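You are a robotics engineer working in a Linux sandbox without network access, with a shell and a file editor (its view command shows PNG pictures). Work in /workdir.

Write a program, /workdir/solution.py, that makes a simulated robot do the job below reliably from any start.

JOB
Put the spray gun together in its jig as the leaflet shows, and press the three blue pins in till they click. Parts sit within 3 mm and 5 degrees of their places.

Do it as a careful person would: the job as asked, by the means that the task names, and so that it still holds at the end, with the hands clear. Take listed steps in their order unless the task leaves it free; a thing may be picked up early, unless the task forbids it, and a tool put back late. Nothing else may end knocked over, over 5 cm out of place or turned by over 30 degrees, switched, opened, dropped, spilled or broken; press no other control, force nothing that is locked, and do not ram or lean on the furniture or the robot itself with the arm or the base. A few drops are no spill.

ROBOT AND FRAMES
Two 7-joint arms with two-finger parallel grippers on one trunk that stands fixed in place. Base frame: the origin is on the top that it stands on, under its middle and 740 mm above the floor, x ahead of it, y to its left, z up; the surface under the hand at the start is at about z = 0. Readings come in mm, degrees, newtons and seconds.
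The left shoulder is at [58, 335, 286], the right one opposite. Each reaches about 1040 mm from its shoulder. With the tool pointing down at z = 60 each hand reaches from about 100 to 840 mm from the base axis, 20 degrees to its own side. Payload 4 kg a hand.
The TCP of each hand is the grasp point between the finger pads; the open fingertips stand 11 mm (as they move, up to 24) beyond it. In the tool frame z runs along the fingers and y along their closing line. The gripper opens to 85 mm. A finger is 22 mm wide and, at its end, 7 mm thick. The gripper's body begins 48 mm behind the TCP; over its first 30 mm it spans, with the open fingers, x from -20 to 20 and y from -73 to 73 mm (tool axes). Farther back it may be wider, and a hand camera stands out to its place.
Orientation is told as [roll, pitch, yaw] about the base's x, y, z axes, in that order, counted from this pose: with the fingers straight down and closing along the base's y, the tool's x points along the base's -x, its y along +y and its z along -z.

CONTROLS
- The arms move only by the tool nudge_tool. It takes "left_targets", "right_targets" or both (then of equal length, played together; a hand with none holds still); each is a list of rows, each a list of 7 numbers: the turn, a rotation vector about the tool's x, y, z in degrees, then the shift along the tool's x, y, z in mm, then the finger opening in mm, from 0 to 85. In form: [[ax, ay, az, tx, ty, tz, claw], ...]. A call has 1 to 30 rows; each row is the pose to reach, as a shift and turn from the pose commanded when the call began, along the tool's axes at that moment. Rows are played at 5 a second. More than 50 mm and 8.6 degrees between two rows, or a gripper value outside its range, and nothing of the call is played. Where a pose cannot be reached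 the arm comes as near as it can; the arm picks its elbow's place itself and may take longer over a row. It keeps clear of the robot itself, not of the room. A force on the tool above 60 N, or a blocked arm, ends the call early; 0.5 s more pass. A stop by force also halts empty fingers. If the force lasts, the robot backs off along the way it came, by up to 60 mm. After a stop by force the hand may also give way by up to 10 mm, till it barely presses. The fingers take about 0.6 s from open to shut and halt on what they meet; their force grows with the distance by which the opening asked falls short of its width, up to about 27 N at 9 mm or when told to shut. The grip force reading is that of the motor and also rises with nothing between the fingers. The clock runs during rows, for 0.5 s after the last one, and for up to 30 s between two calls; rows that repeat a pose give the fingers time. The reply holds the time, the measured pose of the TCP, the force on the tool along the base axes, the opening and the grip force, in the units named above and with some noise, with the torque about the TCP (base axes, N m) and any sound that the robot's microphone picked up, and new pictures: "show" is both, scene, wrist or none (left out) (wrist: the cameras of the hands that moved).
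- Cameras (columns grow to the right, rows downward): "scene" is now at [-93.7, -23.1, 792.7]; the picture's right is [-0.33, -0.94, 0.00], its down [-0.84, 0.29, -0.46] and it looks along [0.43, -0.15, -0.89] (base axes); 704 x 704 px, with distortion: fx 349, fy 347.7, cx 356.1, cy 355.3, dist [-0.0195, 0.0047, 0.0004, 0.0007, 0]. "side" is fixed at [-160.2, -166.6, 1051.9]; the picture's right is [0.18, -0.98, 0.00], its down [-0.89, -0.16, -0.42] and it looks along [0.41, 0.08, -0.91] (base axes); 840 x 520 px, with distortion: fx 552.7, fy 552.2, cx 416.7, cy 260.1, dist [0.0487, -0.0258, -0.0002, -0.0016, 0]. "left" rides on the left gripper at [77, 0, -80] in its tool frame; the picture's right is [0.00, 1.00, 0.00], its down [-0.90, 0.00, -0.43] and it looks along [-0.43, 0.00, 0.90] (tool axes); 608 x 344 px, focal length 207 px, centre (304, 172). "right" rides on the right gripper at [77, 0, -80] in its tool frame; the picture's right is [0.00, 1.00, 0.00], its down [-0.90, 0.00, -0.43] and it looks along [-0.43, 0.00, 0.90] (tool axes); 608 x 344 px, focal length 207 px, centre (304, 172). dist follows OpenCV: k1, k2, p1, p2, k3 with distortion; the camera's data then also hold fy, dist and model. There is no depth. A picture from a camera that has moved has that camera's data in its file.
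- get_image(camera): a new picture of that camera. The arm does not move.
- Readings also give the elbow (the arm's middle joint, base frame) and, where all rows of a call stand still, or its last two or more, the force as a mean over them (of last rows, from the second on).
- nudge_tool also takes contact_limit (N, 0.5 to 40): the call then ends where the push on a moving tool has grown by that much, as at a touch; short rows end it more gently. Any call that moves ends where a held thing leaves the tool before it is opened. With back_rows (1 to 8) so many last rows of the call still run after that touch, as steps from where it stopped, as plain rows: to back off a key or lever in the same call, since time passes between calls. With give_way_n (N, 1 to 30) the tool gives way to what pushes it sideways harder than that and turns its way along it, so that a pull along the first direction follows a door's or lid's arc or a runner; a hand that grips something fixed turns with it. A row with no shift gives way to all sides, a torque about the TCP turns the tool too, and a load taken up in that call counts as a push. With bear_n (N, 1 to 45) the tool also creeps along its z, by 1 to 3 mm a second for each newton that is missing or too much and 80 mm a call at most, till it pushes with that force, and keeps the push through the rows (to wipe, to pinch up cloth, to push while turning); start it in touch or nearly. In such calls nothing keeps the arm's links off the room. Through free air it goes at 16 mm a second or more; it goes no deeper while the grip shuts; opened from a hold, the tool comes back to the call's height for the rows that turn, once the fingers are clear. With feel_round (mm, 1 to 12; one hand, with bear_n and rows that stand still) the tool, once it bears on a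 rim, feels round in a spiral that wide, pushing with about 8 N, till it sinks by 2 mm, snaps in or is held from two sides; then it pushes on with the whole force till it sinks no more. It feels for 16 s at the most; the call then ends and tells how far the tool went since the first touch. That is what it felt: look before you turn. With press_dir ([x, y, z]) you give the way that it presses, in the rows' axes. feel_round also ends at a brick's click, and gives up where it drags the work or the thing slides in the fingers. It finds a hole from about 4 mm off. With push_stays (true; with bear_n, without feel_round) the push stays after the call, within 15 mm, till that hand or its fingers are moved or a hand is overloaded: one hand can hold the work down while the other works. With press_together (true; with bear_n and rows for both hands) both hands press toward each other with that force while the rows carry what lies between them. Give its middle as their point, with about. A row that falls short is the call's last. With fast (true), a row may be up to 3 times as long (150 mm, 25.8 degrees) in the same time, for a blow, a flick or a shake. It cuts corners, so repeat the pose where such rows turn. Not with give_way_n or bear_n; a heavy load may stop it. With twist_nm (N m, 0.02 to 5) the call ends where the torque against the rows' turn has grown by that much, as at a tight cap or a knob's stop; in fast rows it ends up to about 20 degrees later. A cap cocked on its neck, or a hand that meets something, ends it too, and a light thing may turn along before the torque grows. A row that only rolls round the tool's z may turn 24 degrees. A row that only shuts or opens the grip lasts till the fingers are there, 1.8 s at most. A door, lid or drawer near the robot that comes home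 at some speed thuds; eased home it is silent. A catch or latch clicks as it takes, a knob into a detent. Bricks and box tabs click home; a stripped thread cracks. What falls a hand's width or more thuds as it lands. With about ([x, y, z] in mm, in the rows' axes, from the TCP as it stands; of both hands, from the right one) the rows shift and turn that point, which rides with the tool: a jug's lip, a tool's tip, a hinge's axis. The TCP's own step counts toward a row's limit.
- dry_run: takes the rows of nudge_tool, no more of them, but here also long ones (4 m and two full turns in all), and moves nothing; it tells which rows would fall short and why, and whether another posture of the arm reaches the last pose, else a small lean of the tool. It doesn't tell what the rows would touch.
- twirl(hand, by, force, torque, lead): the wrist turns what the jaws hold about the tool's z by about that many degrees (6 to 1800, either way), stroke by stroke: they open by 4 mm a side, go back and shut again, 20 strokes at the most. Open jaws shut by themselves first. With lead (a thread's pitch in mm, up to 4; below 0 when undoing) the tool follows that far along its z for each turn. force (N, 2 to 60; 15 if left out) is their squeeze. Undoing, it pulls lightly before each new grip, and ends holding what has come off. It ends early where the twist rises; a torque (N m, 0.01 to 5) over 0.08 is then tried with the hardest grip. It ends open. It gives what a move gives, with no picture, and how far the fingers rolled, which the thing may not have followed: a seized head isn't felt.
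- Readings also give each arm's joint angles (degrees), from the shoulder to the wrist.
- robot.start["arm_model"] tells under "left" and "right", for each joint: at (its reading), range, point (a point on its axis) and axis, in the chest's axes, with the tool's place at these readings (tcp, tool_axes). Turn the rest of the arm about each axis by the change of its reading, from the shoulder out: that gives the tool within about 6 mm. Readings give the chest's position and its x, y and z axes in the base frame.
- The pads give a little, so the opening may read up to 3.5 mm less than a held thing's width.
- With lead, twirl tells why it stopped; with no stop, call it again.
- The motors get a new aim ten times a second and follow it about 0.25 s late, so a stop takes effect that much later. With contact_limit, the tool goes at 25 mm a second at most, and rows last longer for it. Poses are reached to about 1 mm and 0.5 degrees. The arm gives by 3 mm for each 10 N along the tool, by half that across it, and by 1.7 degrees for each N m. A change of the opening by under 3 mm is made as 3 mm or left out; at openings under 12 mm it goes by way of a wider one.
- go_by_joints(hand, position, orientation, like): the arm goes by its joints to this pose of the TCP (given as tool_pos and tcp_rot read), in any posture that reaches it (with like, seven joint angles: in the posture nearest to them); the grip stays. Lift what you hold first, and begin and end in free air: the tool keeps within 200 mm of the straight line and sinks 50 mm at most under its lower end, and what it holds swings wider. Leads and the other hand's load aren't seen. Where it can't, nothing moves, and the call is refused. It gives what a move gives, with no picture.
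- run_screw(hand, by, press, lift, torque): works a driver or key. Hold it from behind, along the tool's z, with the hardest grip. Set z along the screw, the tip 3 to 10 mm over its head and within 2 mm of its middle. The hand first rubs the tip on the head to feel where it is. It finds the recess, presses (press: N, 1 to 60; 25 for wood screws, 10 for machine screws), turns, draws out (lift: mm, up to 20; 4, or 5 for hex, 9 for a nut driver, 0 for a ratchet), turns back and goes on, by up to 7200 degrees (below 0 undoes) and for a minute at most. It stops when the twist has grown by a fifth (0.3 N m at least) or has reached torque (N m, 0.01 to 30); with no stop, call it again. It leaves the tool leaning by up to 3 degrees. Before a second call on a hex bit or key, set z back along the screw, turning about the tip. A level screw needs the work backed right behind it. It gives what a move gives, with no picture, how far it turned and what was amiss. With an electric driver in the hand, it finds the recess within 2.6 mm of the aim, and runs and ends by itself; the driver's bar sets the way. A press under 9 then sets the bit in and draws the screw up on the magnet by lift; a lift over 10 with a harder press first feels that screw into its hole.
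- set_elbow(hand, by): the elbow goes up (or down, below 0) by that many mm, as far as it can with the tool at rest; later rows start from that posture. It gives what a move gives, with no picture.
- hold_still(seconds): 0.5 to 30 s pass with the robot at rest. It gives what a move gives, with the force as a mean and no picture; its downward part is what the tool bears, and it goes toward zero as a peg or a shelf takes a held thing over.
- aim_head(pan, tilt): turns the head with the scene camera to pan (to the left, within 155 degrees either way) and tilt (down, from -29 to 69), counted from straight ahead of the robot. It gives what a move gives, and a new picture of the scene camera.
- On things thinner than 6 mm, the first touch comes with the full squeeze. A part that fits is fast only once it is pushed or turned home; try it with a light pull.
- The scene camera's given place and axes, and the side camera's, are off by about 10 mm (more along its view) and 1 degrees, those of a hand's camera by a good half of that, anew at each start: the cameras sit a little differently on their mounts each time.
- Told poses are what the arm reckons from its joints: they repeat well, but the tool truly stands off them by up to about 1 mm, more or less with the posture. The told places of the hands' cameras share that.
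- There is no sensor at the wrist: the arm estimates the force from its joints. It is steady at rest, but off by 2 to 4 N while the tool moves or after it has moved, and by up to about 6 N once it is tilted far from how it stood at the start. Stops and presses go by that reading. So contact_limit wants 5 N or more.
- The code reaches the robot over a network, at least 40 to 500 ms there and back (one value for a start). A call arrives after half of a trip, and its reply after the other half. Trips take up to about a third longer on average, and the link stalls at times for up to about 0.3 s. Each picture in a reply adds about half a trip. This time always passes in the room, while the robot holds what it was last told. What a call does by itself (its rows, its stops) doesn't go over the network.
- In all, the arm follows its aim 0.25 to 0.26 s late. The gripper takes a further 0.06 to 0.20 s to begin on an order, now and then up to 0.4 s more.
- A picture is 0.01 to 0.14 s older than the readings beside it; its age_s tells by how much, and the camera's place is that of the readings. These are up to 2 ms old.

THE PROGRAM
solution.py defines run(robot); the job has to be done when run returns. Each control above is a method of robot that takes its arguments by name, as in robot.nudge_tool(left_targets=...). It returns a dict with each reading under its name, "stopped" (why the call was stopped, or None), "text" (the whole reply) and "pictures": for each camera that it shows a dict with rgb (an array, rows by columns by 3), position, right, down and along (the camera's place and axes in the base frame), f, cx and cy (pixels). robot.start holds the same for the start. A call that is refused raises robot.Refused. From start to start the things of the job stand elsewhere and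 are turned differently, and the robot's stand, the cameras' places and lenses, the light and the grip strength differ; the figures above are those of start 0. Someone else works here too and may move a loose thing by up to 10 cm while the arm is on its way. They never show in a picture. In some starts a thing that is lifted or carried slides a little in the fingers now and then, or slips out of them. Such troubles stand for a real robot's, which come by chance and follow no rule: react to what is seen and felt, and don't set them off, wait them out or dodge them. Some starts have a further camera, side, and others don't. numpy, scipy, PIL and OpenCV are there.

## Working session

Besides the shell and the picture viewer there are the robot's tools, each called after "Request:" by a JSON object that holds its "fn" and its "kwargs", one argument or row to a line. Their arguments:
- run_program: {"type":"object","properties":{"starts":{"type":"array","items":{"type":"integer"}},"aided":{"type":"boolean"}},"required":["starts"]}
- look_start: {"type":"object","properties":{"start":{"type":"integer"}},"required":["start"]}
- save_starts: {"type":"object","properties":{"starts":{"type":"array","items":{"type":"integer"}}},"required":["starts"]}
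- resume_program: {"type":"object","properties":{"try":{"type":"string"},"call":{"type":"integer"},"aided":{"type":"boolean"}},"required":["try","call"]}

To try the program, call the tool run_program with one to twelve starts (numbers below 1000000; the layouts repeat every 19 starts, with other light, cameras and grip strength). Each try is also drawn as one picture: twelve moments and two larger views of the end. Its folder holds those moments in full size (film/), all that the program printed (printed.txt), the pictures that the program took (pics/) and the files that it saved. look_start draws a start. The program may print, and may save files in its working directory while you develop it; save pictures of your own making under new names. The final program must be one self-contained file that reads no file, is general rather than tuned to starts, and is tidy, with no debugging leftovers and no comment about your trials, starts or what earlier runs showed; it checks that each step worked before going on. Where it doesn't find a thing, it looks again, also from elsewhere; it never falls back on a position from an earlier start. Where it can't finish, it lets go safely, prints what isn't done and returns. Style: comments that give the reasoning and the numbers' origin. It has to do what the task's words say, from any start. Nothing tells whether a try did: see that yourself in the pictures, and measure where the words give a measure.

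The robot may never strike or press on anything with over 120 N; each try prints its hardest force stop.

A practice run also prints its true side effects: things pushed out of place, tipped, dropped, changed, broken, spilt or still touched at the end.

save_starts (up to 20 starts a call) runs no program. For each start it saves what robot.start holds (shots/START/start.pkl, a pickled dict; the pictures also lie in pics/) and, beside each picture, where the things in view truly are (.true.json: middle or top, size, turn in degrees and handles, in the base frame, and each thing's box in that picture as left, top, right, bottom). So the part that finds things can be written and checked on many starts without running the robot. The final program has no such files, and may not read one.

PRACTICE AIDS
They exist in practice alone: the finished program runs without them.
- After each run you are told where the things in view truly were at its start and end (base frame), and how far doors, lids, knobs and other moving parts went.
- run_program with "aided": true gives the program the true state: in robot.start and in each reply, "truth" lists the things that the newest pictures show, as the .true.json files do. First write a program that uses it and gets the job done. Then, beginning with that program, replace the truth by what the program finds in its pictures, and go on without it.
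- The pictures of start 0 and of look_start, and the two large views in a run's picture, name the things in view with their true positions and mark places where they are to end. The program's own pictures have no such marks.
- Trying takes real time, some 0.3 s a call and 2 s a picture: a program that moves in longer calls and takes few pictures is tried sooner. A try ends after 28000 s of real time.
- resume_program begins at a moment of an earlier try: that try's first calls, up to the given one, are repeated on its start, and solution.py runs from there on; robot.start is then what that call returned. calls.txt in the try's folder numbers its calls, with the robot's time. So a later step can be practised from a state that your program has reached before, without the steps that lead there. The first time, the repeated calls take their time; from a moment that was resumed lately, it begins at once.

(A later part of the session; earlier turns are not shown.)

```bash
cd /workdir && ls && wc -l src/*.py dev/*.py && cat src/a_head.py src/b_vision.py
```

```text
dev
pics
runs
shots
solution.py
src
start0
tmp
    68 src/a_head.py
   255 src/b_vision.py
   100 src/c_parts.py
   123 src/d_body.py
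   119 src/e_room.py
   212 src/f_arm.py
   101 src/g_grips.py
   217 src/h_station.py
   200 src/i_find.py
   367 src/j_job.py
    39 dev/base0.py
     4 dev/build.py
    64 dev/bundle.py
    41 dev/cal0.py
    33 dev/env.py
    41 dev/fit2.py
    54 dev/fitparts.py
    48 dev/geo.py
   111 dev/hooks.py
    33 dev/kin0.py
    10 dev/replay.py
    22 dev/shapes0.py
    15 dev/show.py
    27 dev/t_cal.py
    27 dev/t_cover.py
    13 dev/t_map.py
    22 dev/t_opt.py
    19 dev/t_pin.py
    15 dev/t_pock.py
    15 dev/t_rect.py
    22 dev/t_rect2.py
    16 dev/t_search.py
    16 dev/t_seat.py
    11 dev/t_seat2.py
    16 dev/t_shell.py
    13 dev/t_shell2.py
    11 dev/t_sp2.py
    15 dev/t_spr.py
     8 dev/t_stub.py
    16 dev/t_turns.py
    24 dev/t_up.py
    19 dev/t_valve.py
    23 dev/t_valve2.py
     8 dev/t_way.py
    14 dev/t_way2.py
    10 dev/undef.py
    13 dev/vw.py
    14 dev/x1.py
    30 dev/x2.py
     8 dev/x3.py
  2722 total
import collections
import contextlib
import dataclasses
import functools
import itertools

import cv2
import numpy as np
from scipy import ndimage
from scipy.spatial.distance import cdist
from scipy.spatial.transform import Rotation

# ----------------------------------------------------------------------------
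# Frames.  A pose is a 4 x 4 matrix; lengths are mm and angles degrees.
# ----------------------------------------------------------------------------

UP = np.array([0.0, 0.0, 1.0])
DOWN = np.diag([-1.0, 1.0, -1.0, 1.0])  # the tool at roll, pitch, yaw = 0


def frame(shift=(0, 0, 0), turn=(0, 0, 0)):
    """The pose with this shift and this rotation vector."""
    pose = np.eye(4)
    pose[:3, :3] = cv2.Rodrigues(np.radians(np.array(turn, float)))[0]
    pose[:3, 3] = shift
    return pose


def flat(x, y, yaw=0.0, z=0.0):
    """A level pose."""
    return frame((x, y, z), (0, 0, yaw))


def inverse(pose):
    back = np.eye(4)
    back[:3, :3] = pose[:3, :3].T
    back[:3, 3] = -pose[:3, :3].T @ pose[:3, 3]
    return back


def carry(pose, points):
    """Points of the pose's frame, in the outer frame."""
    return np.asarray(points, float) @ pose[:3, :3].T + pose[:3, 3]


def shifted(pose, by):
    """The pose moved along the outer frame's axes."""
    return frame(by) @ pose


def turn_of(pose):
    return Rotation.from_matrix(pose[:3, :3]).as_rotvec(degrees=True)


def yaw_of(pose):
    return float(np.degrees(np.arctan2(pose[1, 0], pose[0, 0])))


def apart(a, b):
    """The distance and the angle between two poses."""
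    step = inverse(a) @ b
    return float(np.linalg.norm(step[:3, 3])), float(np.linalg.norm(turn_of(step)))


def unit(v):
    return v / np.maximum(np.linalg.norm(v, axis=-1, keepdims=True), 1e-9)


# ----------------------------------------------------------------------------
# Pictures, and the fit of a known shape to the edges in them.
# ----------------------------------------------------------------------------

BENCH_RGB = np.array([100.0, 120.0, 100.0])


class Camera:
    """A pinhole with OpenCV's distortion; size is the picture's (columns, rows)."""

    def __init__(self, pose, f, centre, size, dist=None):
        self.pose, self.f, self.centre, self.size, self.dist = pose, f, centre, size, dist

    @property
    def eye(self):
        return self.pose[:3, 3]

    def depth(self, points):
        return (points - self.eye) @ self.pose[:3, 2]

    def project(self, points):
        local = (points - self.eye) @ self.pose[:3, :3]
        p = local[..., :2] / np.maximum(local[..., 2:], 1.0)
        if self.dist is not None:
            k1, k2, p1, p2, k3 = self.dist
            p = np.clip(p, -1.6, 1.6)  # outside the picture the polynomial folds back
            x, y = p[..., 0], p[..., 1]
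            r2 = x * x + y * y
            k = 1 + r2 * (k1 + r2 * (k2 + r2 * k3))
            p = np.stack([x * k + 2 * p1 * x * y + p2 * (r2 + 2 * x * x),
                          y * k + 2 * p2 * x * y + p1 * (r2 + 2 * y * y)], -1)
        return np.clip(p * self.f + self.centre, -2e4, 2e4)

    def on_plane(self, pixels, z):
        """Where these pixels' rays meet the level z; far away for rays that miss it."""
        p = (np.asarray(pixels, float) - self.centre) / self.f
        if self.dist is not None:
            p = cv2.undistortPoints(p.reshape(-1, 1, 2), np.eye(3),
                                    np.array(self.dist)).reshape(p.shape)
        rays = p @ self.pose[:3, :2].T + self.pose[:3, 2]
        return self.eye + rays * (z - self.eye[2]) / np.minimum(rays[..., 2:], -1e-3)

    def inside(self, pixels, margin=3):
        return ((pixels > margin) & (pixels < self.size - 1 - margin)).all(-1)

    def mask(self, shape, pose, margin=0):
        """The pixels that the shape covers, and those within margin pixels of them."""
        covered = np.zeros(self.size[::-1], np.uint8)
        for piece in shape.pieces:
            corners = carry(pose, piece)
            if self.depth(corners).max() > 0:
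                corners = np.int32(np.round(self.project(corners) * 16))
                cv2.fillConvexPoly(covered, cv2.convexHull(corners), 1, shift=4)
        for rings in shape.faces:
            rings = [np.int32(np.round(self.project(carry(pose, r)) * 16)) for r in rings]
            cv2.fillPoly(covered, rings, 1, shift=4)
        return cv2.dilate(covered, np.ones((2 * margin + 1,) * 2)) if margin else covered


def told_pose(picture):
    axes = np.array([picture["right"], picture["down"], picture["along"]], float).T
    return frame(picture["position"], Rotation.from_matrix(axes).as_rotvec(degrees=True))


class View(Camera):
    """A picture, with the pose of its camera; gains takes out the colour cast."""

    def __init__(self, picture, pose, gains=1.0):
        self.rgb = np.float32(picture["rgb"][..., :3] * gains)
        # The told centre counts from the picture's corner, OpenCV's from a pixel's middle.
        super().__init__(pose, np.array([picture["f"], picture.get("fy") or picture["f"]]),
                         np.array([picture["cx"], picture["cy"]]) - 0.5,
                         np.array(self.rgb.shape[1::-1]), picture.get("dist"))
        self.hidden = np.zeros(self.rgb.shape[:2], np.uint8)  # where the robot is in the way

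    def colours(self):
        """The classes of pixels.  Logs of ratios don't change in a shadow; 0 is the bench."""
        rgb = cv2.GaussianBlur(self.rgb, (0, 0), 0.6)
        log = np.log(rgb + 6) - np.log(BENCH_RGB + 6)
        red, blue, light = log[..., 0] - log[..., 1], log[..., 2] - log[..., 1], rgb.mean(2)
        green = red + 0.3 * blue < 0.07  # daylight trades a little red for blue
        brass = (red < 0.5) & (blue < -0.35)
        # A spring's turns are thin, bright and grey, and 7 px apart at the most.
        turns = (morph(log[..., 2], cv2.MORPH_TOPHAT, 7) > 0.22) & (abs(red - blue) < 0.4) & (light > 60)
        return {name: np.float32(pixels) for name, pixels in {
            "bench": green & (abs(blue - red) < 0.28) & (red > -0.15) & (light > 20),
            "red": (red > 0.55) & (blue > -0.2),
            "blue": blue - red > 0.35,
            "yellow": brass,
            "metal": np.maximum(brass, 0.7 * ~green),  # brass, with steel as a weaker sign
            "wood": (red > 0.24) & (red < 0.5) & (blue > -0.38) & (blue < -0.05),
            "dark": ~green & (light < 95) & (abs(red - blue) < 0.22),
            "white": ~green & (light > 110) & (abs(red - blue) < 0.25),
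            "coil": morph(morph(turns, cv2.MORPH_CLOSE, 9), cv2.MORPH_OPEN, 5),
        }.items()}

    def seen(self, points):
        """The pixels of these points, and which of them are in open view."""
        pixels = self.project(points)
        free = sample(self.hidden, pixels, cv2.INTER_NEAREST) == 0
        return pixels, free & self.inside(pixels) & (self.depth(points) > 0)


def colour_gains(picture):
    """The factors that turn this camera's green of the bench into BENCH_RGB."""
    view = View(picture, told_pose(picture))
    ahead = box(np.arange(100, 600, 8), np.arange(-300, 300, 8), (0,))
    pixels, seen = view.seen(ahead)
    rgb = sample(cv2.blur(view.rgb, (5, 5)), pixels[seen]) + 3
    green = np.log(rgb[:, 1]) - np.log(rgb[:, ::2]).mean(1)
    return BENCH_RGB / (np.median(rgb[green >= min(0.12, np.quantile(green, 0.8))], 0) - 3)


def morph(image, operation, size):
    return cv2.morphologyEx(np.float32(image), operation,
                            cv2.getStructuringElement(cv2.MORPH_ELLIPSE, (size, size)))


def sample(image, pixels, how=cv2.INTER_LINEAR):
    """The image at an array of pixel places."""
    if not pixels.size:
        return np.zeros(pixels.shape[:-1] + image.shape[2:], image.dtype)
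    grid = np.float32(pixels).reshape(len(pixels), -1, 2)
    values = cv2.remap(image, grid, None, how, borderMode=cv2.BORDER_REPLICATE)
    return values.reshape(pixels.shape[:-1] + image.shape[2:])


def outline(view, shape, pose, spacing=2.5):
    """Points of the shape on its silhouette, with the outward normals in the picture."""
    points, normals = [], []
    for piece in shape.pieces:
        pixels = view.project(carry(pose, piece))
        hull = cv2.convexHull(np.float32(pixels), returnPoints=False).ravel()
        after = np.roll(hull, -1)
        sides = pixels[after] - pixels[hull]
        lengths = np.linalg.norm(sides, axis=1)
        ends = np.cumsum(lengths)
        along = np.arange(spacing / 2, min(ends[-1], 3000), spacing)
        k = np.searchsorted(ends, along)
        share = (1 - (ends[k] - along) / lengths[k])[:, None]
        points.append(piece[hull[k]] * (1 - share) + piece[after[k]] * share)
        normals.append(unit(sides[k])[:, ::-1] * [1, -1])
    points, normals = np.vstack(points), np.vstack(normals)
    pixels = view.project(carry(pose, points))
    # What counts is an edge with the shape on one side only, for 3 px each way.
    own = view.mask(shape, pose)
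    keep = view.inside(pixels)
    for step, wanted in ((1.6, 0), (3.0, 0), (-1.2, 1)):
        keep &= sample(own, pixels + step * normals, cv2.INTER_NEAREST) == wanted
    return points[keep], normals[keep]


def find_edges(image, tint, pixels, normals, reach):
    """The strongest step along each normal, to a tenth of a pixel, and its height.

    The step is a fall of rgb @ tint going outward, or with no tint any change of colour.
    """
    steps = np.arange(-reach - 1.5, reach + 1.6, 0.5)
    line = pixels[:, None] + steps[:, None] * normals[:, None]
    beside = (normals[:, ::-1] * [1, -1])[:, None]
    rgb = sum(sample(image, line + k * beside, cv2.INTER_CUBIC) for k in (-1, 0, 1)) / 3
    fall = (rgb[:, :-4] + rgb[:, 1:-3] - rgb[:, 3:-1] - rgb[:, 4:]) / 2
    fall = np.linalg.norm(fall, axis=2) if tint is None else fall @ tint
    best = np.argmax(fall[:, 1:-1], axis=1) + 1
    a, b, c = (fall[np.arange(len(best)), best + k] for k in (-1, 0, 1))
    vertex = np.clip(0.5 * (a - c) / np.minimum(a - 2 * b + c, -1e-6), -1, 1)
    offset = steps[2:-2][best] + 0.5 * vertex
    return pixels + offset[:, None] * normals, np.where((b >= a) & (b >= c), b, 0)


def fit(targets, sigma, reaches=(6, 4, 2.5, 2, 2)):
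    """Least-squares fit of shapes to the edges of their pictures.

    A target is (view, shape, place, hidden): place(x) is the shape's pose for the
    unknowns x, which start at zero and stray by about sigma; hidden masks pixels
    that must not be used.  Returns x and, for each target, the number of silhouette
    points in sight and the share of them that lie within a pixel of an edge.
    """
    sigma = np.array(sigma, float)
    x = np.zeros(len(sigma))
    for reach in reaches:
        matches = []
        for view, shape, place, hidden in targets:
            pose = place(x)
            points, normals = outline(view, shape, pose)
            pixels = view.project(carry(pose, points))
            free = sample(hidden, pixels, cv2.INTER_NEAREST) == 0
            points, normals, pixels = points[free], normals[free], pixels[free]
            edges, height = find_edges(view.rgb, shape.tint, pixels, normals, reach)
            good = height > shape.least_step
            matches.append((points[good], normals[good], edges[good], len(points)))

        def misses(x):
            return [((view.project(carry(place(x), points)) - edges) * normals).sum(1)
                    for (view, _, place, _), (points, normals, edges, _) in zip(targets, matches)]

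        now = np.concatenate(misses(x))
        slope = np.stack([(np.concatenate(misses(x + 0.01 * e)) - now) / 0.01
                          for e in np.eye(len(x))], 1)
        step = np.zeros(len(x))
        for scale in reach * np.array([1, 0.5, 0.3, 0.2, 0.2]):
            # Neighbouring points share their errors, so each counts as 0.6 px unsure.
            weight = 1 / (1 + ((now + slope @ step) / scale) ** 2) ** 2 / 0.6 ** 2
            normal = slope.T @ (slope * weight[:, None]) + np.diag(sigma ** -2)
            step = -np.linalg.solve(normal, slope.T @ (weight * now) + x / sigma ** 2)
        x = x + step
    counts = [match[3] for match in matches]
    shares = [float((np.abs(m) < 1).sum() / max(n, 1)) for m, n in zip(misses(x), counts)]
    return x, counts, shares


def search(view, shape, rest, backdrop="bench", wanted=lambda spot: True):
    """Where the shape may lie as in the pose rest, by its colour: (score, pose), best first.

    Round each blob of the colour, the picture is redrawn as if the camera looked straight
    down, so that the shape's image only shifts as it moves, and matched in every heading.
    The score is the share of the image that has the colour, times the share of a narrow
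    ring round it that is backdrop (None: any other colour).  What is out of sight counts
    as 0.35.
    """
    corners = carry(rest, shape.corners)
    middle = (corners.min(0) + corners.max(0)) / 2
    extent = np.linalg.norm((corners - middle)[:, :2], axis=1).max()
    colour = view.colours[shape.colour] * (1 - view.hidden)
    backdrop = view.colours[backdrop] if backdrop else 1 - view.colours[shape.colour]
    _, _, stats, centres = cv2.connectedComponentsWithStats(np.uint8(colour))
    finds = []
    for area, spot in zip(stats[1:, 4], view.on_plane(centres[1:], middle[2])):
        height, far = view.eye[2] - spot[2], np.linalg.norm(spot - view.eye)
        area *= (view.depth(spot) / view.f[0]) ** 2 * view.depth(spot) / height
        if not 0.07 < area / shape.area < 6 or far > min(3 * height, 1400) or not wanted(spot):
            continue
        cell = (extent + 10 * far / height) / 30
        plan = Camera(frame(view.eye, (180, 0, 0)), height / cell,
                      65 - (spot - view.eye)[:2] * [1, -1] / cell, np.array([131, 131]))
        pixels, seen = view.seen(plan.on_plane(np.dstack(np.mgrid[:131, :131][::-1]), spot[2]))
        own, behind = (np.float32(np.where(seen, sample(image, pixels), 0.35))
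                       for image in (colour, backdrop))
        if (behind[35:96, 35:96] > 0.5).mean() < 0.08:
            continue

        def match(yaw):
            pose = flat(*spot[:2], yaw) @ frame(-middle * [1, 1, 0]) @ rest
            image = np.float32(plan.mask(shape, pose)[30:101, 30:101])
            inner, outer = (cv2.dilate(image, np.ones((k, k))) for k in (3, 7))
            ring = outer - inner
            score = (cv2.matchTemplate(own, image / image.sum(), cv2.TM_CCORR)
                     * cv2.matchTemplate(behind, ring / ring.sum(), cv2.TM_CCORR))
            _, top, _, (column, row) = cv2.minMaxLoc(score)
            return top, yaw, shifted(pose, ((column - 30) * cell, (30 - row) * cell, 0))

        rough = max(map(match, range(0, 360, 9)))[1]
        finds.append(max(map(match, rough + np.arange(-4.5, 5, 1.5)))[::2])
    return sorted(finds, key=lambda find: -find[0])
```

```bash
cd /workdir && cat src/c_parts.py src/d_body.py src/e_room.py
```

```text
# ----------------------------------------------------------------------------
# The kit.  Sizes are measured from hand-camera pictures of the parts.  Each part's
# frame is parallel to the gun's when it is in place: the muzzle points along -x,
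# the grip hangs along -y, z = 0 is the bench and the origin the jig's middle.
# ----------------------------------------------------------------------------


class Shape:
    """A union of convex pieces, each given by its corners, and of flat faces.

    colour names its class of pixels; rgb @ tint falls by least_step or more at its edge.
    """

    def __init__(self, pieces, colour=None, tint=None, least_step=8, faces=()):
        self.pieces, self.faces = pieces, faces
        self.colour, self.least_step = colour, least_step
        self.tint = None if tint is None else np.float32(tint)
        self.corners = np.vstack(pieces)
        self.middle = (self.corners.min(0) + self.corners.max(0)) / 2
        self.size = np.ptp(self.corners, axis=0).max()

    def area(self):
        """Seen from above, in square mm."""
        above = Camera(frame((0, 0, 1e4), (180, 0, 0)), 1e4, 250, np.array([500, 500]))
        return float(above.mask(self, np.eye(4)).sum())


def lift(xy, z):
    return np.c_[xy, np.full(len(xy), z)]


def circle(x, y, radius):
    angles = np.arange(20) * np.pi / 10
    return np.c_[x + radius * np.cos(angles), y + radius * np.sin(angles)]


def bar(a, b, radius, z0, z1):
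    """An upright bar with round ends at a and b."""
    rim = np.vstack([circle(*a, radius), circle(*b, radius)])
    return np.vstack([lift(rim, z0), lift(rim, z1)])


def box(xs, ys, zs):
    return np.array([(x, y, z) for x in xs for y in ys for z in zs], float)


def rod(x, y, heading, profile):
    """A level turned piece from (x, y, 0) on; profile holds (distance, radius)."""
    rings = [np.c_[np.full(20, along), circle(0, 0, radius)] for along, radius in profile]
    return carry(flat(x, y, heading), np.vstack(rings))


def slab(polygons, profile, *look):
    """A plate with windows; profile holds (inset of the edge, z)."""
    def inset(corners, by):
        normals = unit(np.roll(corners, -1, 0) - corners)[:, ::-1] * [-1, 1]
        mitre = normals + np.roll(normals, 1, 0)
        return corners + by * mitre / (mitre * normals).sum(1)[:, None]

    faces = [[lift(inset(p, by), z) for p in polygons] for by, z in profile]
    walls = [np.array([face[j][i] for face in faces for i in (k - 1, k)])
             for j, p in enumerate(polygons) for k in range(len(p))]
    return Shape(walls, *look, faces=faces)


OUTLINE = np.array([(-92.9, 89.0), (-92.5, 47.5), (-62.6, 45.1), (-51.9, 32.2), (-34.2, -67.1),
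                    (-15.6, -91.5), (51.9, -91.5), (95.1, -82.3), (71.4, 30.4), (75.0, 75.1),
                    (59.0, 91.2)])
WINDOW = np.array([(-39.2, 28.3), (26.8, 28.3), (46.5, -67.6), (-22.2, -67.6)])
POCKET = np.array([(-33.2, 48.7), (-8.3, 48.7), (-8.3, 61.5), (-33.2, 61.5)])  # 14.5 high
CATCH_POST, TRIGGER_POST = (35.2, -79.0), (1.2, 42.4)
PIN_HOLES = [(-72.9, 58.1), (63.2, 63.3), (79.1, -67.0)]
FLOOR, RIM, TOP = 10.0, 20.0, 34.0  # the shell's floor and rim; the tops of posts and cover

PLATE = Shape([box((-106.7, 106.7), (-102.7, 102.7), (0, 6))], "white", (1, 0, 0), 20)
SHELL = slab([OUTLINE, WINDOW], [(1, 6), (0, 7), (0, RIM)], "dark", (-1, -1, -1), 60)
GUN = slab([OUTLINE, WINDOW], [(1, 6), (0, 7), (0, 33), (1, TOP)], "dark", (-1, -1, -1), 60)
COVER = slab([OUTLINE, WINDOW], [(0, 0), (0, 13), (1, 14)], "dark", (0.8, -2, 0.8), 10)
LABEL = Shape([box((-50.4, 20.4), (64.0, 80.6), (14,))], "white", (1, 1, 1), 60)
CATCH = Shape([bar((0, 0), (0, 0), 7.1, 0, 19), bar((0, 0), (-4.6, 26), 4.5, 0.5, 18.5),
               bar((0, 0), (-17, 0), 4, 0.5, 18.5)], "yellow", (1, 0, -1), 20)
BLADE = [(0, 14), (0, 0), (-4, -37.5), (-2.2, -81.4), (2.7, -119.2)]
TRIGGER = Shape([bar((0, 0), (0, 0), 8.5, 0, 19)]
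                + [bar(a, b, 6, 0, 19) for a, b in zip(BLADE, BLADE[1:])], "red", (1, -1, 0), 20)
# The valve's origin is the middle of its brass block, a pin's the top of its head.
TUBES = [(-137.9, 8.5, 180.0), (25.8, -164.35, -80.2)]
NOZZLES = [rod(*end, profile) for end in TUBES for profile in
           ([(0, 8.4), (1, 9.35), (7.4, 9.35), (8.4, 8.4)], [(8.4, 7.1), (18.4, 7.1), (19.4, 6.1)])]
PIPES = Shape([rod(*end, [(-length, 6), (0, 6)]) for end, length in zip(TUBES, (125, 152))])
VALVE = Shape([box((-13.5, 13.5), (-14.7, 14.7), (-9.4, 9.4))] + NOZZLES + PIPES.pieces, "metal")
# Steel and the sides of the block mirror what is round them; these edges are the clean ones.
BRASS = Shape([box((-13.5, 13.5), (-14.7, 14.7), (9.4,))] + NOZZLES, "yellow", (1, 0, -1), 20)
PIN = Shape([rod(0, 0, 0, [(0, 4.35), (1.4, 5.75), (9, 5.75)]),
             rod(0, 0, 0, [(5, 2.4), (25, 2.4), (26.8, 1.2)])], "blue", (-1, 0, 1), 15)
STUB = Shape([PIN.pieces[0], rod(0, 0, 0, [(5, 2.4), (18, 2.4)])], "blue")  # what shows over a hole
BLOCK = Shape([box((-54.75, 54.75), (-37.75, 37.75), (0, 20))], "wood", (1, -0.75, 0), 12)
SPRING = Shape([rod(0, 0, 0, [(-11.5, 4.8), (11.5, 4.8)])], "coil")  # as it shows; it is 25 x 11


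# ----------------------------------------------------------------------------
# The robot's body: the gripper's shape, and the arm's kinematics.
# ----------------------------------------------------------------------------

LENS = frame((77, 0, -80), (0, -25.5, 0)) @ flat(0, 0, 90)  # the hand camera, as it is told
# Balls (x, y, z, radius) round the stand's foot, its bracket and its pole, which leans back.
STAND = np.array([(0, 0, 20, 45), (35, 0, 75, 34)]
                 + [(-0.25 * z, 0, 70 + z, 26) for z in range(0, 560, 25)], float)


def tip_beyond(opening):
    """How far the fingertips stand beyond the TCP: from 11 mm open to 24 mm shut."""
    return 24 - 13 * (max(opening, 0) / 85) ** 2.3


def fingers(opening):
    """The pads (22 x 7 x 37.5 mm) and the links behind them, in the tool frame."""
    half, tip = max(opening, 0) / 2, tip_beyond(opening)
    pieces = []
    for side in (1, -1):
        pieces.append(box((-11, 11), side * (half + np.array([0, 7])), (tip - 37.5, tip)))
        pieces.append(box((-10, 10), side * (half + np.array([3, 12])), (tip - 37.5, tip - 9)))
        pieces.append(np.vstack([
            box((-14, 14), side * (half + np.array([0, 15])), (tip - 37.5,)),
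            box((-20, 20), side * np.array([0, min(half + 52, 73)]), (-78,)),
            box((-20, 20), side * np.array([half / 2, min(half + 45, 73)]), (-48,))]))
    return Shape(pieces)


@functools.lru_cache
def hand_points(opening):
    """Points on the skin of the fingers, the gripper's body and the camera, in the tool frame."""
    def cage(xs, ys, zs, step):
        axes = [np.linspace(a, b, int(abs(b - a) / step) + 2) for a, b in (xs, ys, zs)]
        return box(*axes)

    half, tip = opening / 2, tip_beyond(opening)
    points = [cage((45, 95), (-50, 50), (-110, -70), 22), cage((-32, 32), (-32, 32), (-85, -85), 22)]
    for side in (1, -1):
        points.append(cage((-11, 11), side * (half + np.array([0, 7])), (tip, tip), 4))
        points.append(cage((-11, 11), side * (half + np.array([0, 7])), (tip - 30, tip - 10), 12))
        points.append(cage((-14, 14), [side * (half + 15)] * 2, [tip - 37.5] * 2, 15))
        points.append(cage((-20, 20), (0, side * min(half + 48, 73)), (-78, -48), 31))
    return np.unique(np.vstack(points), axis=0)


def balls_shape(balls):
    """Rows of (x, y, z, radius) as a Shape."""
    rays = box(*[(-1, 0, 1)] * 3)
    return Shape([ball[:3] + ball[3] * unit(rays) for ball in balls])


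class Chain:
    """An arm as a ball joint, an elbow and a ball joint; good to about 10 mm.

    Its seven joints turn about z, y, z, y, z, y, z; the signs are those of arm_model's axes.
    """

    SIGNS = {"left": [-1, 1, 1, 1, 1, 1, 1], "right": [1, 1, -1, 1, -1, 1, -1]}
    SWIVELS = np.radians(np.arange(-80, 81, 10))  # of the elbow, from its highest place

    def __init__(self, start, side):
        model = start["arm_model"][side]
        points = np.array(model["point"] + [model["tcp"]]) + start["chest position"]
        self.shoulder = np.array([*points[0, :2], points[1, 2]])
        self.links = np.linalg.norm(np.diff(points[1::2], axis=0), axis=1)
        self.low, self.high = np.array(model["range"]).T
        self.signs = np.array(self.SIGNS[side])
        self.column = np.array([(*self.shoulder[:2], z, 52) for z in range(20, 300, 45)])

    def forward(self, joints):
        """For rows of joint angles: the tool's poses, and balls round the moving links."""
        angles = np.atleast_2d(joints) * self.signs
        upper = Rotation.from_euler("ZYZ", angles[:, :3], degrees=True)
        lower = upper * Rotation.from_euler("Y", angles[:, 3:4], degrees=True)
        hand = lower * Rotation.from_euler("ZYZ", angles[:, 4:] + [0, 0, 180], degrees=True)
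        at, balls = np.tile(self.shoulder, (len(angles), 1)), []
        # Balls stand so far along each link; the last 110 mm are the gripper's.
        for link, length, spots, radius in zip(
                (upper, lower, hand), self.links,
                (np.arange(0, 1, 0.125), np.arange(0, 1, 0.15), np.arange(0, 0.65, 0.16)),
                (52, 48, 42)):
            step = link.apply(UP) * length
            balls += [np.c_[at + share * step, np.full(len(at), radius)] for share in spots]
            at = at + step
        poses = np.tile(np.eye(4), (len(at), 1, 1))
        poses[:, :3, :3], poses[:, :3, 3] = hand.as_matrix(), at
        return poses, np.stack(balls, 1)

    def postures(self, pose):
        """The joint angles that give this pose, for each swivel; none if it is too far."""
        upper, lower, hand = self.links
        span = pose[:3, 3] - hand * pose[:3, 2] - self.shoulder
        length = np.linalg.norm(span)
        bend = (length ** 2 - upper ** 2 - lower ** 2) / (2 * upper * lower)
        if abs(bend) >= 1:
            return np.zeros((0, 7))
        along = span / length
        above = unit(UP - along * along[2])
        foot = (upper ** 2 - lower ** 2 + length ** 2) / (2 * length)
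        elbows = foot * along + np.sqrt(upper ** 2 - foot ** 2) * (
            np.outer(np.cos(self.SWIVELS), above)
            + np.outer(np.sin(self.SWIVELS), np.cross(along, above)))
        hinge = unit(np.cross(elbows, span))
        first, second = (np.stack([np.cross(hinge, z), hinge, z], 2)
                         for z in (unit(elbows), unit(span - elbows)))

        def euler(m):
            return [np.arctan2(m[:, 1, 2], m[:, 0, 2]), np.arccos(np.clip(m[:, 2, 2], -1, 1)),
                    np.arctan2(m[:, 2, 1], -m[:, 2, 0])]

        wrist = second.transpose(0, 2, 1) @ (pose[:3, :3] * [-1, -1, 1])
        angles = [*euler(first), np.full(len(elbows), np.arccos(bend)), *euler(wrist)]
        return np.degrees(angles).T * self.signs

    def body(self, joints):
        """Balls round the whole arm, with its gripper and camera."""
        (pose,), (balls,) = self.forward(joints)
        hand = np.array([(0, 35, -60, 45), (0, -35, -60, 45), (0, 35, -10, 35), (0, -35, -10, 35),
                         (65, 25, -95, 40), (65, -25, -95, 40)], float)
        return np.vstack([self.column, balls, np.c_[carry(pose, hand[:, :3]), hand[:, 3]]])


# ----------------------------------------------------------------------------
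# What is in the way: a map of the bench, and heights over it.
# ----------------------------------------------------------------------------

LOOSE = 22.0  # no loose part is higher; one may have been put anywhere
CELL = 2.0
CORNER = np.array([-220.0, -860.0])  # the map spans both arms' reach
GRID = box(np.arange(CORNER[0], 1100, CELL), np.arange(CORNER[1], 860, CELL), (0,))
GRID = GRID.reshape(660, 860, 3)


def cells(points, size=CELL):
    """The map's rows and columns under these points."""
    index = np.round((np.asarray(points)[..., :2] - CORNER) / size).astype(int)
    last = np.array(GRID.shape[:2]) * CELL // size - 1
    return tuple(np.moveaxis(np.clip(index, 0, last.astype(int)), -1, 0))


def footprint(shape, pose, margin):
    """The cells under the shape's convex hull, and within margin of it."""
    covered = np.zeros(GRID.shape[:2], np.uint8)
    hull = cv2.convexHull(np.int32(np.stack(cells(carry(pose, shape.corners))[::-1], 1)))
    cv2.fillConvexPoly(covered, hull, 1)
    cv2.polylines(covered, [hull], True, 1, 1 + int(2 * margin / CELL))
    return covered > 0


def distance_to(chosen):
    return CELL * cv2.distanceTransform(np.uint8(~chosen), cv2.DIST_L2, 5)


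class Bench:
    """Which cells have been seen, which were green when last seen, and which ever were.

    A picture also shows as taken the cells that lie behind a thing.  So only cells that
    were never green can hold something tall; on the others a loose part may lie.
    """

    def __init__(self):
        self.seen, self.bare, self.low = np.zeros((3, *GRID.shape[:2]), bool)

    def take_in(self, view, radius=np.inf, without=None):
        """Enter a picture, within radius of its camera; without masks a thing to leave out."""
        green = view.colours["bench"]
        if without is not None:
            green = np.maximum(green, without)
        near = np.linalg.norm(GRID[..., :2] - view.eye[:2], axis=2) < radius
        window = np.ix_(near.any(1), near.any(0))
        pixels, seen = view.seen(GRID[window])
        bare = cv2.medianBlur(np.uint8(sample(green, pixels) > 0.5), 3) > 0
        # The robot's mask is rough: what isn't green just beside it may be the robot too.
        seen &= near[window] & (bare | (sample(cv2.dilate(view.hidden, np.ones((41, 41))), pixels) == 0))
        self.bare[window] = np.where(seen, bare, self.bare[window])
        self.low[window] |= seen & bare
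        self.seen[window] |= seen

    def heights(self, jig, slabs):
        """The greatest likely height of each cell; slabs holds (shape, pose, height).

        A thing is taken to be as high as a loose part at its edge, and to rise from there
        by 2.1 in 1, as a leaflet on its stand does, to a little above the leaflet's 265 mm.
        What is over 100 mm wide rises from its front edge alone: a leaflet's sides are
        sheer.  Cells never seen take after the nearest seen one.  A wall may stand where
        the bench ends behind the jig.
        """
        low = morph(self.low, cv2.MORPH_OPEN, 7) > 0  # a print has green specks
        for shape, pose, _ in slabs:
            low |= footprint(shape, pose, 24)
        inward = distance_to(low)
        tall = distance_to(morph(self.seen & ~self.low & ~low, cv2.MORPH_OPEN, 5) > 0) < inward
        wide = cv2.morphologyEx(np.uint8(tall), cv2.MORPH_OPEN, np.ones((51, 51)))
        run, depth = wide.copy(), np.zeros_like(inward)
        for step in range(4, 128, 4):
            shift = np.c_[np.eye(2), step / CELL * jig[1::-1, 1]]
            run &= cv2.warpAffine(wide, shift, wide.shape[::-1], flags=cv2.INTER_NEAREST)
            depth += 4 * run
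        heights = np.where(tall, np.minimum(LOOSE + 2.1 * np.maximum(inward, depth), 280), 0)
        heights = np.where(self.bare, 0, np.maximum(heights, LOOSE * self.seen))
        for shape, pose, height in slabs:
            heights[footprint(shape, pose, 0)] = height
        across, behind = np.moveaxis((GRID[..., :2] - jig[:2, 3]) @ jig[:2, :2], -1, 0)
        heights[behind > np.quantile(behind[low & (abs(across) < 700)], 0.995)] = 2000
        return np.float32(np.where(tall & self.bare, cv2.dilate(heights, np.ones((9, 9))), heights))


class Room:
    """Heights over the bench, and balls round the parts of the robot that stand still."""

    def __init__(self, heights, balls, floor):
        heights, self.balls = np.maximum(heights, np.float32(floor)), balls
        self.close = cv2.dilate(heights, np.ones((3, 3)))
        self.wide = cv2.dilate(heights, np.ones((13, 13)))
        self.wide[self.wide > 0] += 8
        # The lowest place for the middle of a link 55 mm in radius, on a 10 mm grid.
        square = 55.0 ** 2 - ((10 * np.mgrid[-5:6, -5:6]) ** 2).sum(0)
        self.under_links = ndimage.grey_dilation(
            self.close[::5, ::5], footprint=square > 0, structure=np.sqrt(np.abs(square)))

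    def off_robot(self, points):
        gaps = cdist(points[..., :3].reshape(-1, 3), self.balls[:, :3]) - self.balls[:, 3]
        return gaps.min(1).reshape(points.shape[:-1])

    def rub(self, points):
        """About the number of points inside things, plus a little for those near them.

        A loose part may be brushed aside; points that meet anything higher count fivefold.
        """
        where, z, off = cells(points), points[..., 2], self.off_robot(points)
        inside, near = ((np.clip(np.maximum(heights[where] - z, margin - off), 0, 6)
                         * np.where(z > 30, 5, 1)).sum(-1) / 6
                        for heights, margin in ((self.close, 4), (self.wide, 16)))
        return inside + 0.01 * near

    def headroom(self, balls):
        """The least clearance in each row of balls."""
        return np.minimum(balls[..., 2] - self.under_links[cells(balls, 10)],
                          self.off_robot(balls) - balls[..., 3] - 8).min(-1)
```

```bash
cd /workdir && cat src/f_arm.py src/g_grips.py
```

```text
# ----------------------------------------------------------------------------
# Moving an arm.
# ----------------------------------------------------------------------------


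class Mishap(Exception):
    """A step didn't go as meant; it can be tried again."""


class Refusal(Mishap):
    """The robot didn't take an order."""


def tool_pose(place, yaw, lean=0.0):
    """The tool pointing down, its camera toward yaw; lean tips the fingers toward that side."""
    return flat(*place[:2], yaw + 180, place[2]) @ frame(turn=(0, lean, 0)) @ DOWN


def heading_and_lean(pose):
    """The tool's turn, split into a turn about the upright and a tilt before it."""
    x, y, z, w = Rotation.from_matrix((pose @ DOWN)[:3, :3]).as_quat()
    heading = np.degrees(2 * np.arctan2(z, w))
    return heading, turn_of(flat(0, 0, -heading) @ pose @ DOWN)


class Arm:
    """One arm with its hand and camera."""

    def __init__(self, station, side):
        self.station, self.side = station, side
        self.chain = Chain(station.reply, side)
        self.aim, self.opening = self.pose, 85.0  # as last commanded
        self.mount = None  # the camera's true place in its told one, once it is measured
        self.load = None  # (shape, pose in the tool frame) of what the hand holds

    def reading(self, name):
        return np.array(self.station.reply[f"{self.side}_{name}"], float)

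    @property
    def pose(self):
        turn = Rotation.from_euler("xyz", self.reading("tcp_rot"), degrees=True)
        return frame(self.reading("tool_pos"), turn.as_rotvec(degrees=True)) @ DOWN

    @property
    def joints(self):
        return self.reading("joint angles")

    @property
    def gap(self):
        return float(self.reading("finger_gap"))

    def skin(self):
        """Points round the hand and its load, in the tool frame."""
        points = hand_points(5 * round(self.gap / 5))
        if self.load:
            shape, held = self.load
            points = np.vstack([points, carry(held, shape.corners[::3])])
        return points

    def strain(self, joints, room):
        """A cost for each posture: near a joint's end, a singular point or an obstacle."""
        if not len(joints):
            return np.zeros(0)
        slack = np.minimum(joints - self.chain.low, self.chain.high - joints)
        slack[:, 3] = np.minimum(slack[:, 3] + 3, joints[:, 3] - 18)  # a straight elbow is weak
        balls = self.chain.forward(joints)[1]
        headroom = room.headroom(balls[:, 3:])  # the first three balls are the shoulder's own
        sunk = (self.chain.shoulder[2] + self.chain.links[0] - balls[:, 8, 2]) / 200
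        cost = ((np.maximum(22 - slack, 0) / 9) ** 2).sum(1) + sunk ** 2
        cost += (np.maximum(18 - np.abs(joints[:, [1, 5]]), 0) / 12).sum(1) ** 2
        cost += np.maximum(25 - headroom, 0) / 12
        return np.where((slack.min(1) > 5) & (headroom > 0), cost, np.inf)

    def cost(self, pose, room, points, above=0):
        """How bad the best way is to stand in this pose; points are the hand's skin.

        What is lower than the level above doesn't count as an obstacle.
        """
        rub = room.rub(np.maximum(carry(pose, points), (-np.inf, -np.inf, above)))
        if rub > 20:
            return np.inf
        return 2 * rub + self.strain(self.chain.postures(pose), room).min(initial=np.inf)

    def paths(self, goal):
        """Rows of poses from here to the goal, the low and straight ones first.

        The others bend round the shoulder, or away from what stands behind the jig.
        """
        start, jig = self.pose, self.station.jig
        (heading, lean), (last_heading, last_lean) = map(heading_and_lean, (start, goal))
        short = (last_heading - heading + 180) % 360 - 180
        a, b = (complex(*(pose[:2, 3] - self.chain.shoulder[:2])) for pose in (start, goal))
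        ways = [lambda t: a + (b - a) * t, lambda t: a * (b / a) ** t,
                lambda t: a + (b - a) * t - 90 * np.sqrt(4 * t * (1 - t)) * complex(*jig[:2, 1])]
        for rise, way, turn in itertools.product((0, 50, 130, 240), ways,
                                                 (short, short - np.copysign(360, short))):
            count = max(abs(b - a) / 45, abs(turn) / 18, np.linalg.norm(last_lean - lean) / 15, 2)
            poses = [shifted(start, rise * UP * t) for t in np.arange(0, rise, 50) / max(rise, 1)]
            for t in np.linspace(0, 1, int(count) + 2):
                height = start[2, 3] + t * (goal[2, 3] - start[2, 3]) + rise
                poses.append(flat(*self.chain.shoulder[:2] + [way(t).real, way(t).imag],
                                  heading + t * turn, height)
                             @ frame(turn=lean + t * (last_lean - lean)) @ DOWN)
            yield np.array(poses + [shifted(goal, z * UP) for z in np.arange(0, rise, 50)[::-1]])

    def thread(self, poses, room):
        """The cheapest unbroken row of postures through the poses (Viterbi), and its cost."""
        layers, choices, total = [self.joints[None]], [], np.zeros(1)
        for k, pose in enumerate(poses[1:], 2):
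            postures = self.chain.postures(pose)
            if not len(postures):
                return None, np.inf
            jump = np.abs(postures[:, None] - layers[-1]).max(2)
            step = total + (jump / 40) ** 2 + np.where(jump > 60, 60, 0)
            weight = 2.0 if k == len(poses) else 0.15  # the hand works at the end
            total = step.min(1) + weight * self.strain(postures, room)
            layers.append(postures)
            choices.append(step.argmin(1))
        picks = [total.argmin()]
        for choice in choices[::-1]:
            picks.insert(0, choice[picks[0]])
        return [layer[k] for layer, k in zip(layers, picks)], total.min()

    def swing(self, posture, room, rubs):
        """Whether the straight way to the posture is as free as a planned one with these rubs."""
        first = self.joints
        shares = np.linspace(0, 1, 4 + int(np.abs(posture - first).max() / 5))[:, None]
        poses, balls = self.chain.forward(first + shares * (posture - first))
        poses[:, :3, 3] += (1 - shares) * (self.pose[:3, 3] - poses[0, :3, 3])
        places = poses[:, :3, 3]
        ends = places[[0, -1], 2]
        # go_by_joints would make a detour of its own for a wide or a deep swing, and a
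        # load is kept low so that it can't fall far.
        stray = np.linalg.norm(places - places[0] - shares * (places[-1] - places[0]), axis=1)
        if (stray.max() > 130 or places[:, 2].min() < ends.min() - 25
                or (self.load and places[:, 2].max() > ends.max() + 25)
                or room.headroom(balls[1:, 3:]).min() < -15):
            return False
        skin = self.skin()
        own = np.array([room.rub(carry(pose, skin)) for pose in poses])
        return own.max() < rubs.max() + 0.1 and own.mean() < rubs.mean() + 0.03

    def hop(self, pose, posture):
        """One move by the joints; tells whether the robot took the order."""
        turn = Rotation.from_matrix((pose @ DOWN)[:3, :3])
        try:
            self.station.call("go_by_joints", hand=self.side, position=pose[:3, 3].tolist(),
                              orientation=turn.as_euler("xyz", degrees=True).tolist(),
                              like=posture.tolist())
        except Refusal:
            return False
        self.arrive(pose)
        self.check(pose, 8)
        return True

    def travel(self, goal):
        """Go through free air to the goal, in as few joint moves as keep clear of the room."""
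        room, skin, routes = self.station.room(self, LOOSE), self.skin(), []
        for order, poses in enumerate(self.paths(goal)):
            rubs = np.array([room.rub(carry(pose, skin)) for pose in poses])
            extra = rubs.max() - max(rubs[0], rubs[-1]) + rubs[1:-1].mean()
            postures, cost = self.thread(poses, room) if extra < 3 + rubs[0] else (None, np.inf)
            if cost < np.inf:
                routes.append((cost + 40 * extra + 0.5 * order, poses, postures, rubs))
                if cost < 25 and extra < 0.05:
                    break
        if not routes:
            raise Mishap("the arm finds no free way")
        _, poses, postures, rubs = min(routes, key=lambda route: route[0])
        here = 0
        while here < len(poses) - 1:
            for k in range(len(poses) - 1, here, -1):
                if ((k == here + 1 or self.swing(postures[k], room, rubs[here:k + 1]))
                        and self.hop(poses[k], postures[k])):
                    break
            else:
                self.glide(poses[k])
            here = k

    def check(self, goal, within):
        stopped = self.station.reply["stopped"]
        if stopped or apart(self.pose, goal)[0] > within:
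            raise Mishap(f"a move ended early: {stopped or 'out of reach'}")

    def nudge(self, *legs, **options):
        """Go along straight legs, each (goal, opening, mm a row); tells what stopped the move."""
        rows, last = [], self.aim
        for goal, opening, stride in legs:
            step = inverse(last) @ goal
            distance, angle = apart(last, goal)
            for share in np.linspace(0, 1, int(max(distance / stride, angle / 6)) + 2)[1:]:
                row = inverse(self.aim) @ last @ frame(share * step[:3, 3], share * turn_of(step))
                rows.append([*turn_of(row).tolist(), *row[:3, 3].tolist(), float(np.clip(opening, 0, 85))])
            last, self.opening = goal, opening
        reply = self.station.call("nudge_tool", **{self.side + "_targets": rows + rows[-1:]}, **options)
        self.arrive(last)
        return reply["stopped"]

    def arrive(self, goal):
        """Rows count from the commanded pose: the goal, unless the arm ended elsewhere."""
        missed = self.station.reply["stopped"] or apart(self.pose, goal)[0] > 3
        self.aim = self.pose if missed else goal

    def glide(self, goal, opening=None, stride=25):
        """A short straight move that should meet nothing."""
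        self.nudge((goal, self.opening if opening is None else opening, stride))
        self.check(goal, 4)

    def set_fingers(self, opening):
        self.nudge((self.aim, opening, 1))


# ----------------------------------------------------------------------------
# How each part is held, and where it goes.
# ----------------------------------------------------------------------------


@dataclasses.dataclass(eq=False)
class Grip:
    pose: np.ndarray  # the tool's, in the part's frame
    width: float  # of the part between the pads
    opening: float  # with which the fingers come down
    cost: float


@dataclasses.dataclass(eq=False)
class Part:
    name: str
    shape: Shape
    edges: list  # the shapes that are fitted to pictures
    rests: list  # the poses in which it lies on the level z = 0, the usual one first
    grips: list  # these leave the fingers room in the shell
    ferry: list  # with these the part can only be moved to another spot on the bench
    places: list  # in the jig's frame; more than one where the part is round
    engage: float  # how far above its place it first meets something
    play: float  # how far it may be off to the side and still go down
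    drop: float = 0.0  # how far above its place it is let go


def pinches(x, y, headings, low, width, leans=(0,), cost=0.0, room=7):
    """Grips with the fingertips' middle at (x, y) and their lowest corner at z = low.

    The camera is toward the heading; the fingers come down with room mm to spare each side.
    """
    back = frame((0, 0, -tip_beyond(width)))
    return [Grip(tool_pose((x, y, low + 11 * abs(np.sin(np.radians(lean)))), heading, lean) @ back,
                 width, width + 2 * room, cost + abs(lean) / 8)
            for heading in headings for lean in leans]


def nips(x, headings, low, width, leans, room=7):
    """Leaning grips of a round thing that lies along x, with the pads' lower corners alone.

    The stretch of its axis that these corners cover has its middle at x.
    """
    grips = []
    for heading, lean in itertools.product(headings, leans):
        angle = np.radians(abs(lean))
        ahead = (11 * np.cos(angle) + low / np.tan(2 * angle)) * np.sign(lean) * np.cos(np.radians(heading))
        grips += pinches(x + ahead, 0, [heading], low, width, [lean], room=room)
    return grips


def lying(height):
    return flat(0, 0, 0, height)


def on_end(height):
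    """With x upward."""
    return frame((0, 0, height), (0, -90, 0))


WIDE = (0, 15, -15, 30, -30)
CATCH_PART = Part(
    "safety catch", CATCH, [CATCH], [lying(0)],
    pinches(-3.55, 20.2, [-80], 10.5, 9, (0, 10, -10), room=5),
    pinches(-3.7, 21, [-80, 100], 5, 9, WIDE, room=5),
    [flat(*CATCH_POST, 0, FLOOR)], engage=TOP - FLOOR, play=0.7)
TRIGGER_PART = Part(
    "trigger", TRIGGER, [TRIGGER], [lying(0)],
    pinches(-3.2, -30, [84], 4, 12, (0, 15, -15), room=6)
    + pinches(-3.5, -50, [92.3], 4, 12, (0, 15, -15), 2, room=6),
    [grip for x, y, heading in ((-2.7, -25, 84), (-3.5, -52, 92.3), (-2.6, -70, 92.3), (-0.3, -96, 97.4))
     for grip in pinches(x, y, [heading, heading + 180], 4, 12, WIDE, abs(y + 52) / 20, room=5)],
    [flat(*TRIGGER_POST, 0, FLOOR)], engage=TOP - FLOOR, play=0.7)
SPRING_PART = Part(
    "spring", SPRING, [SPRING], [lying(5.5), on_end(12.5)],
    pinches(0, 0, [0, 180], -2.3, 11, room=4),
    pinches(0, 0, [0, 180], -2.3, 11, room=4) + nips(0, [0, 180], -2.8, 11, WIDE[1:], room=4)
    + nips(7.5, [0], -3.5, 11, [-30]),  # the last one lays it down if it stands on end
    [flat(-19.8, 55, yaw, RIM) for yaw in (0, 180)], engage=15, play=0.9, drop=0.8)
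VALVE_PART = Part(
    "valve", VALVE, [BRASS], [lying(9.5)],
    pinches(5.1, -44.5, [99.8], -3, 12, room=4),
    pinches(5.1, -44.5, [99.8, -80.2], -7, 12, WIDE),
    [flat(39, 67.3, 0, RIM)], engage=12, play=0.7, drop=0.5)
COVER_PART = Part(
    "cover", COVER, [COVER, LABEL], [lying(0)],
    pinches(53.6, 7.5, [101.8], 2.5, 44.2, (0, 12, -12), room=6),
    pinches(53.6, 7.5, [101.8, -78.2], 2, 44.2, WIDE) + pinches(-5, 59.3, [0, 180], 2, 62, WIDE, 1),
    [flat(0, 0, 0, RIM)], engage=TOP - RIM, play=0.7)
# A pin is taken by its head from behind, so that a quarter turn about the pads stands it up
# with its shaft free.  It is let go with its tip 10 mm under the cover's top.
PIN_PARTS = [Part(
    f"pin {number}", PIN, [PIN], [lying(5.75), on_end(0)],
    [dataclasses.replace(grip, cost=cost) for grip, cost in zip(nips(2, [0], -4.5, 11.5, (60, 52)), (0, 2))],
    pinches(4.5, 0, [0, 180], -4, 11.5) + nips(4.5, [0, 180], -4.5, 11.5, WIDE[1:])
    + nips(24, [0], -4.5, 4.8, [-30]),
    [flat(*hole, yaw, TOP + 26.8 - 10) @ frame(turn=(0, 90, 0)) for yaw in range(0, 360, 20)],
    engage=10, play=1.3) for number, hole in enumerate(PIN_HOLES, 1)]
PARTS = [CATCH_PART, TRIGGER_PART, SPRING_PART, VALVE_PART, COVER_PART] + PIN_PARTS
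```

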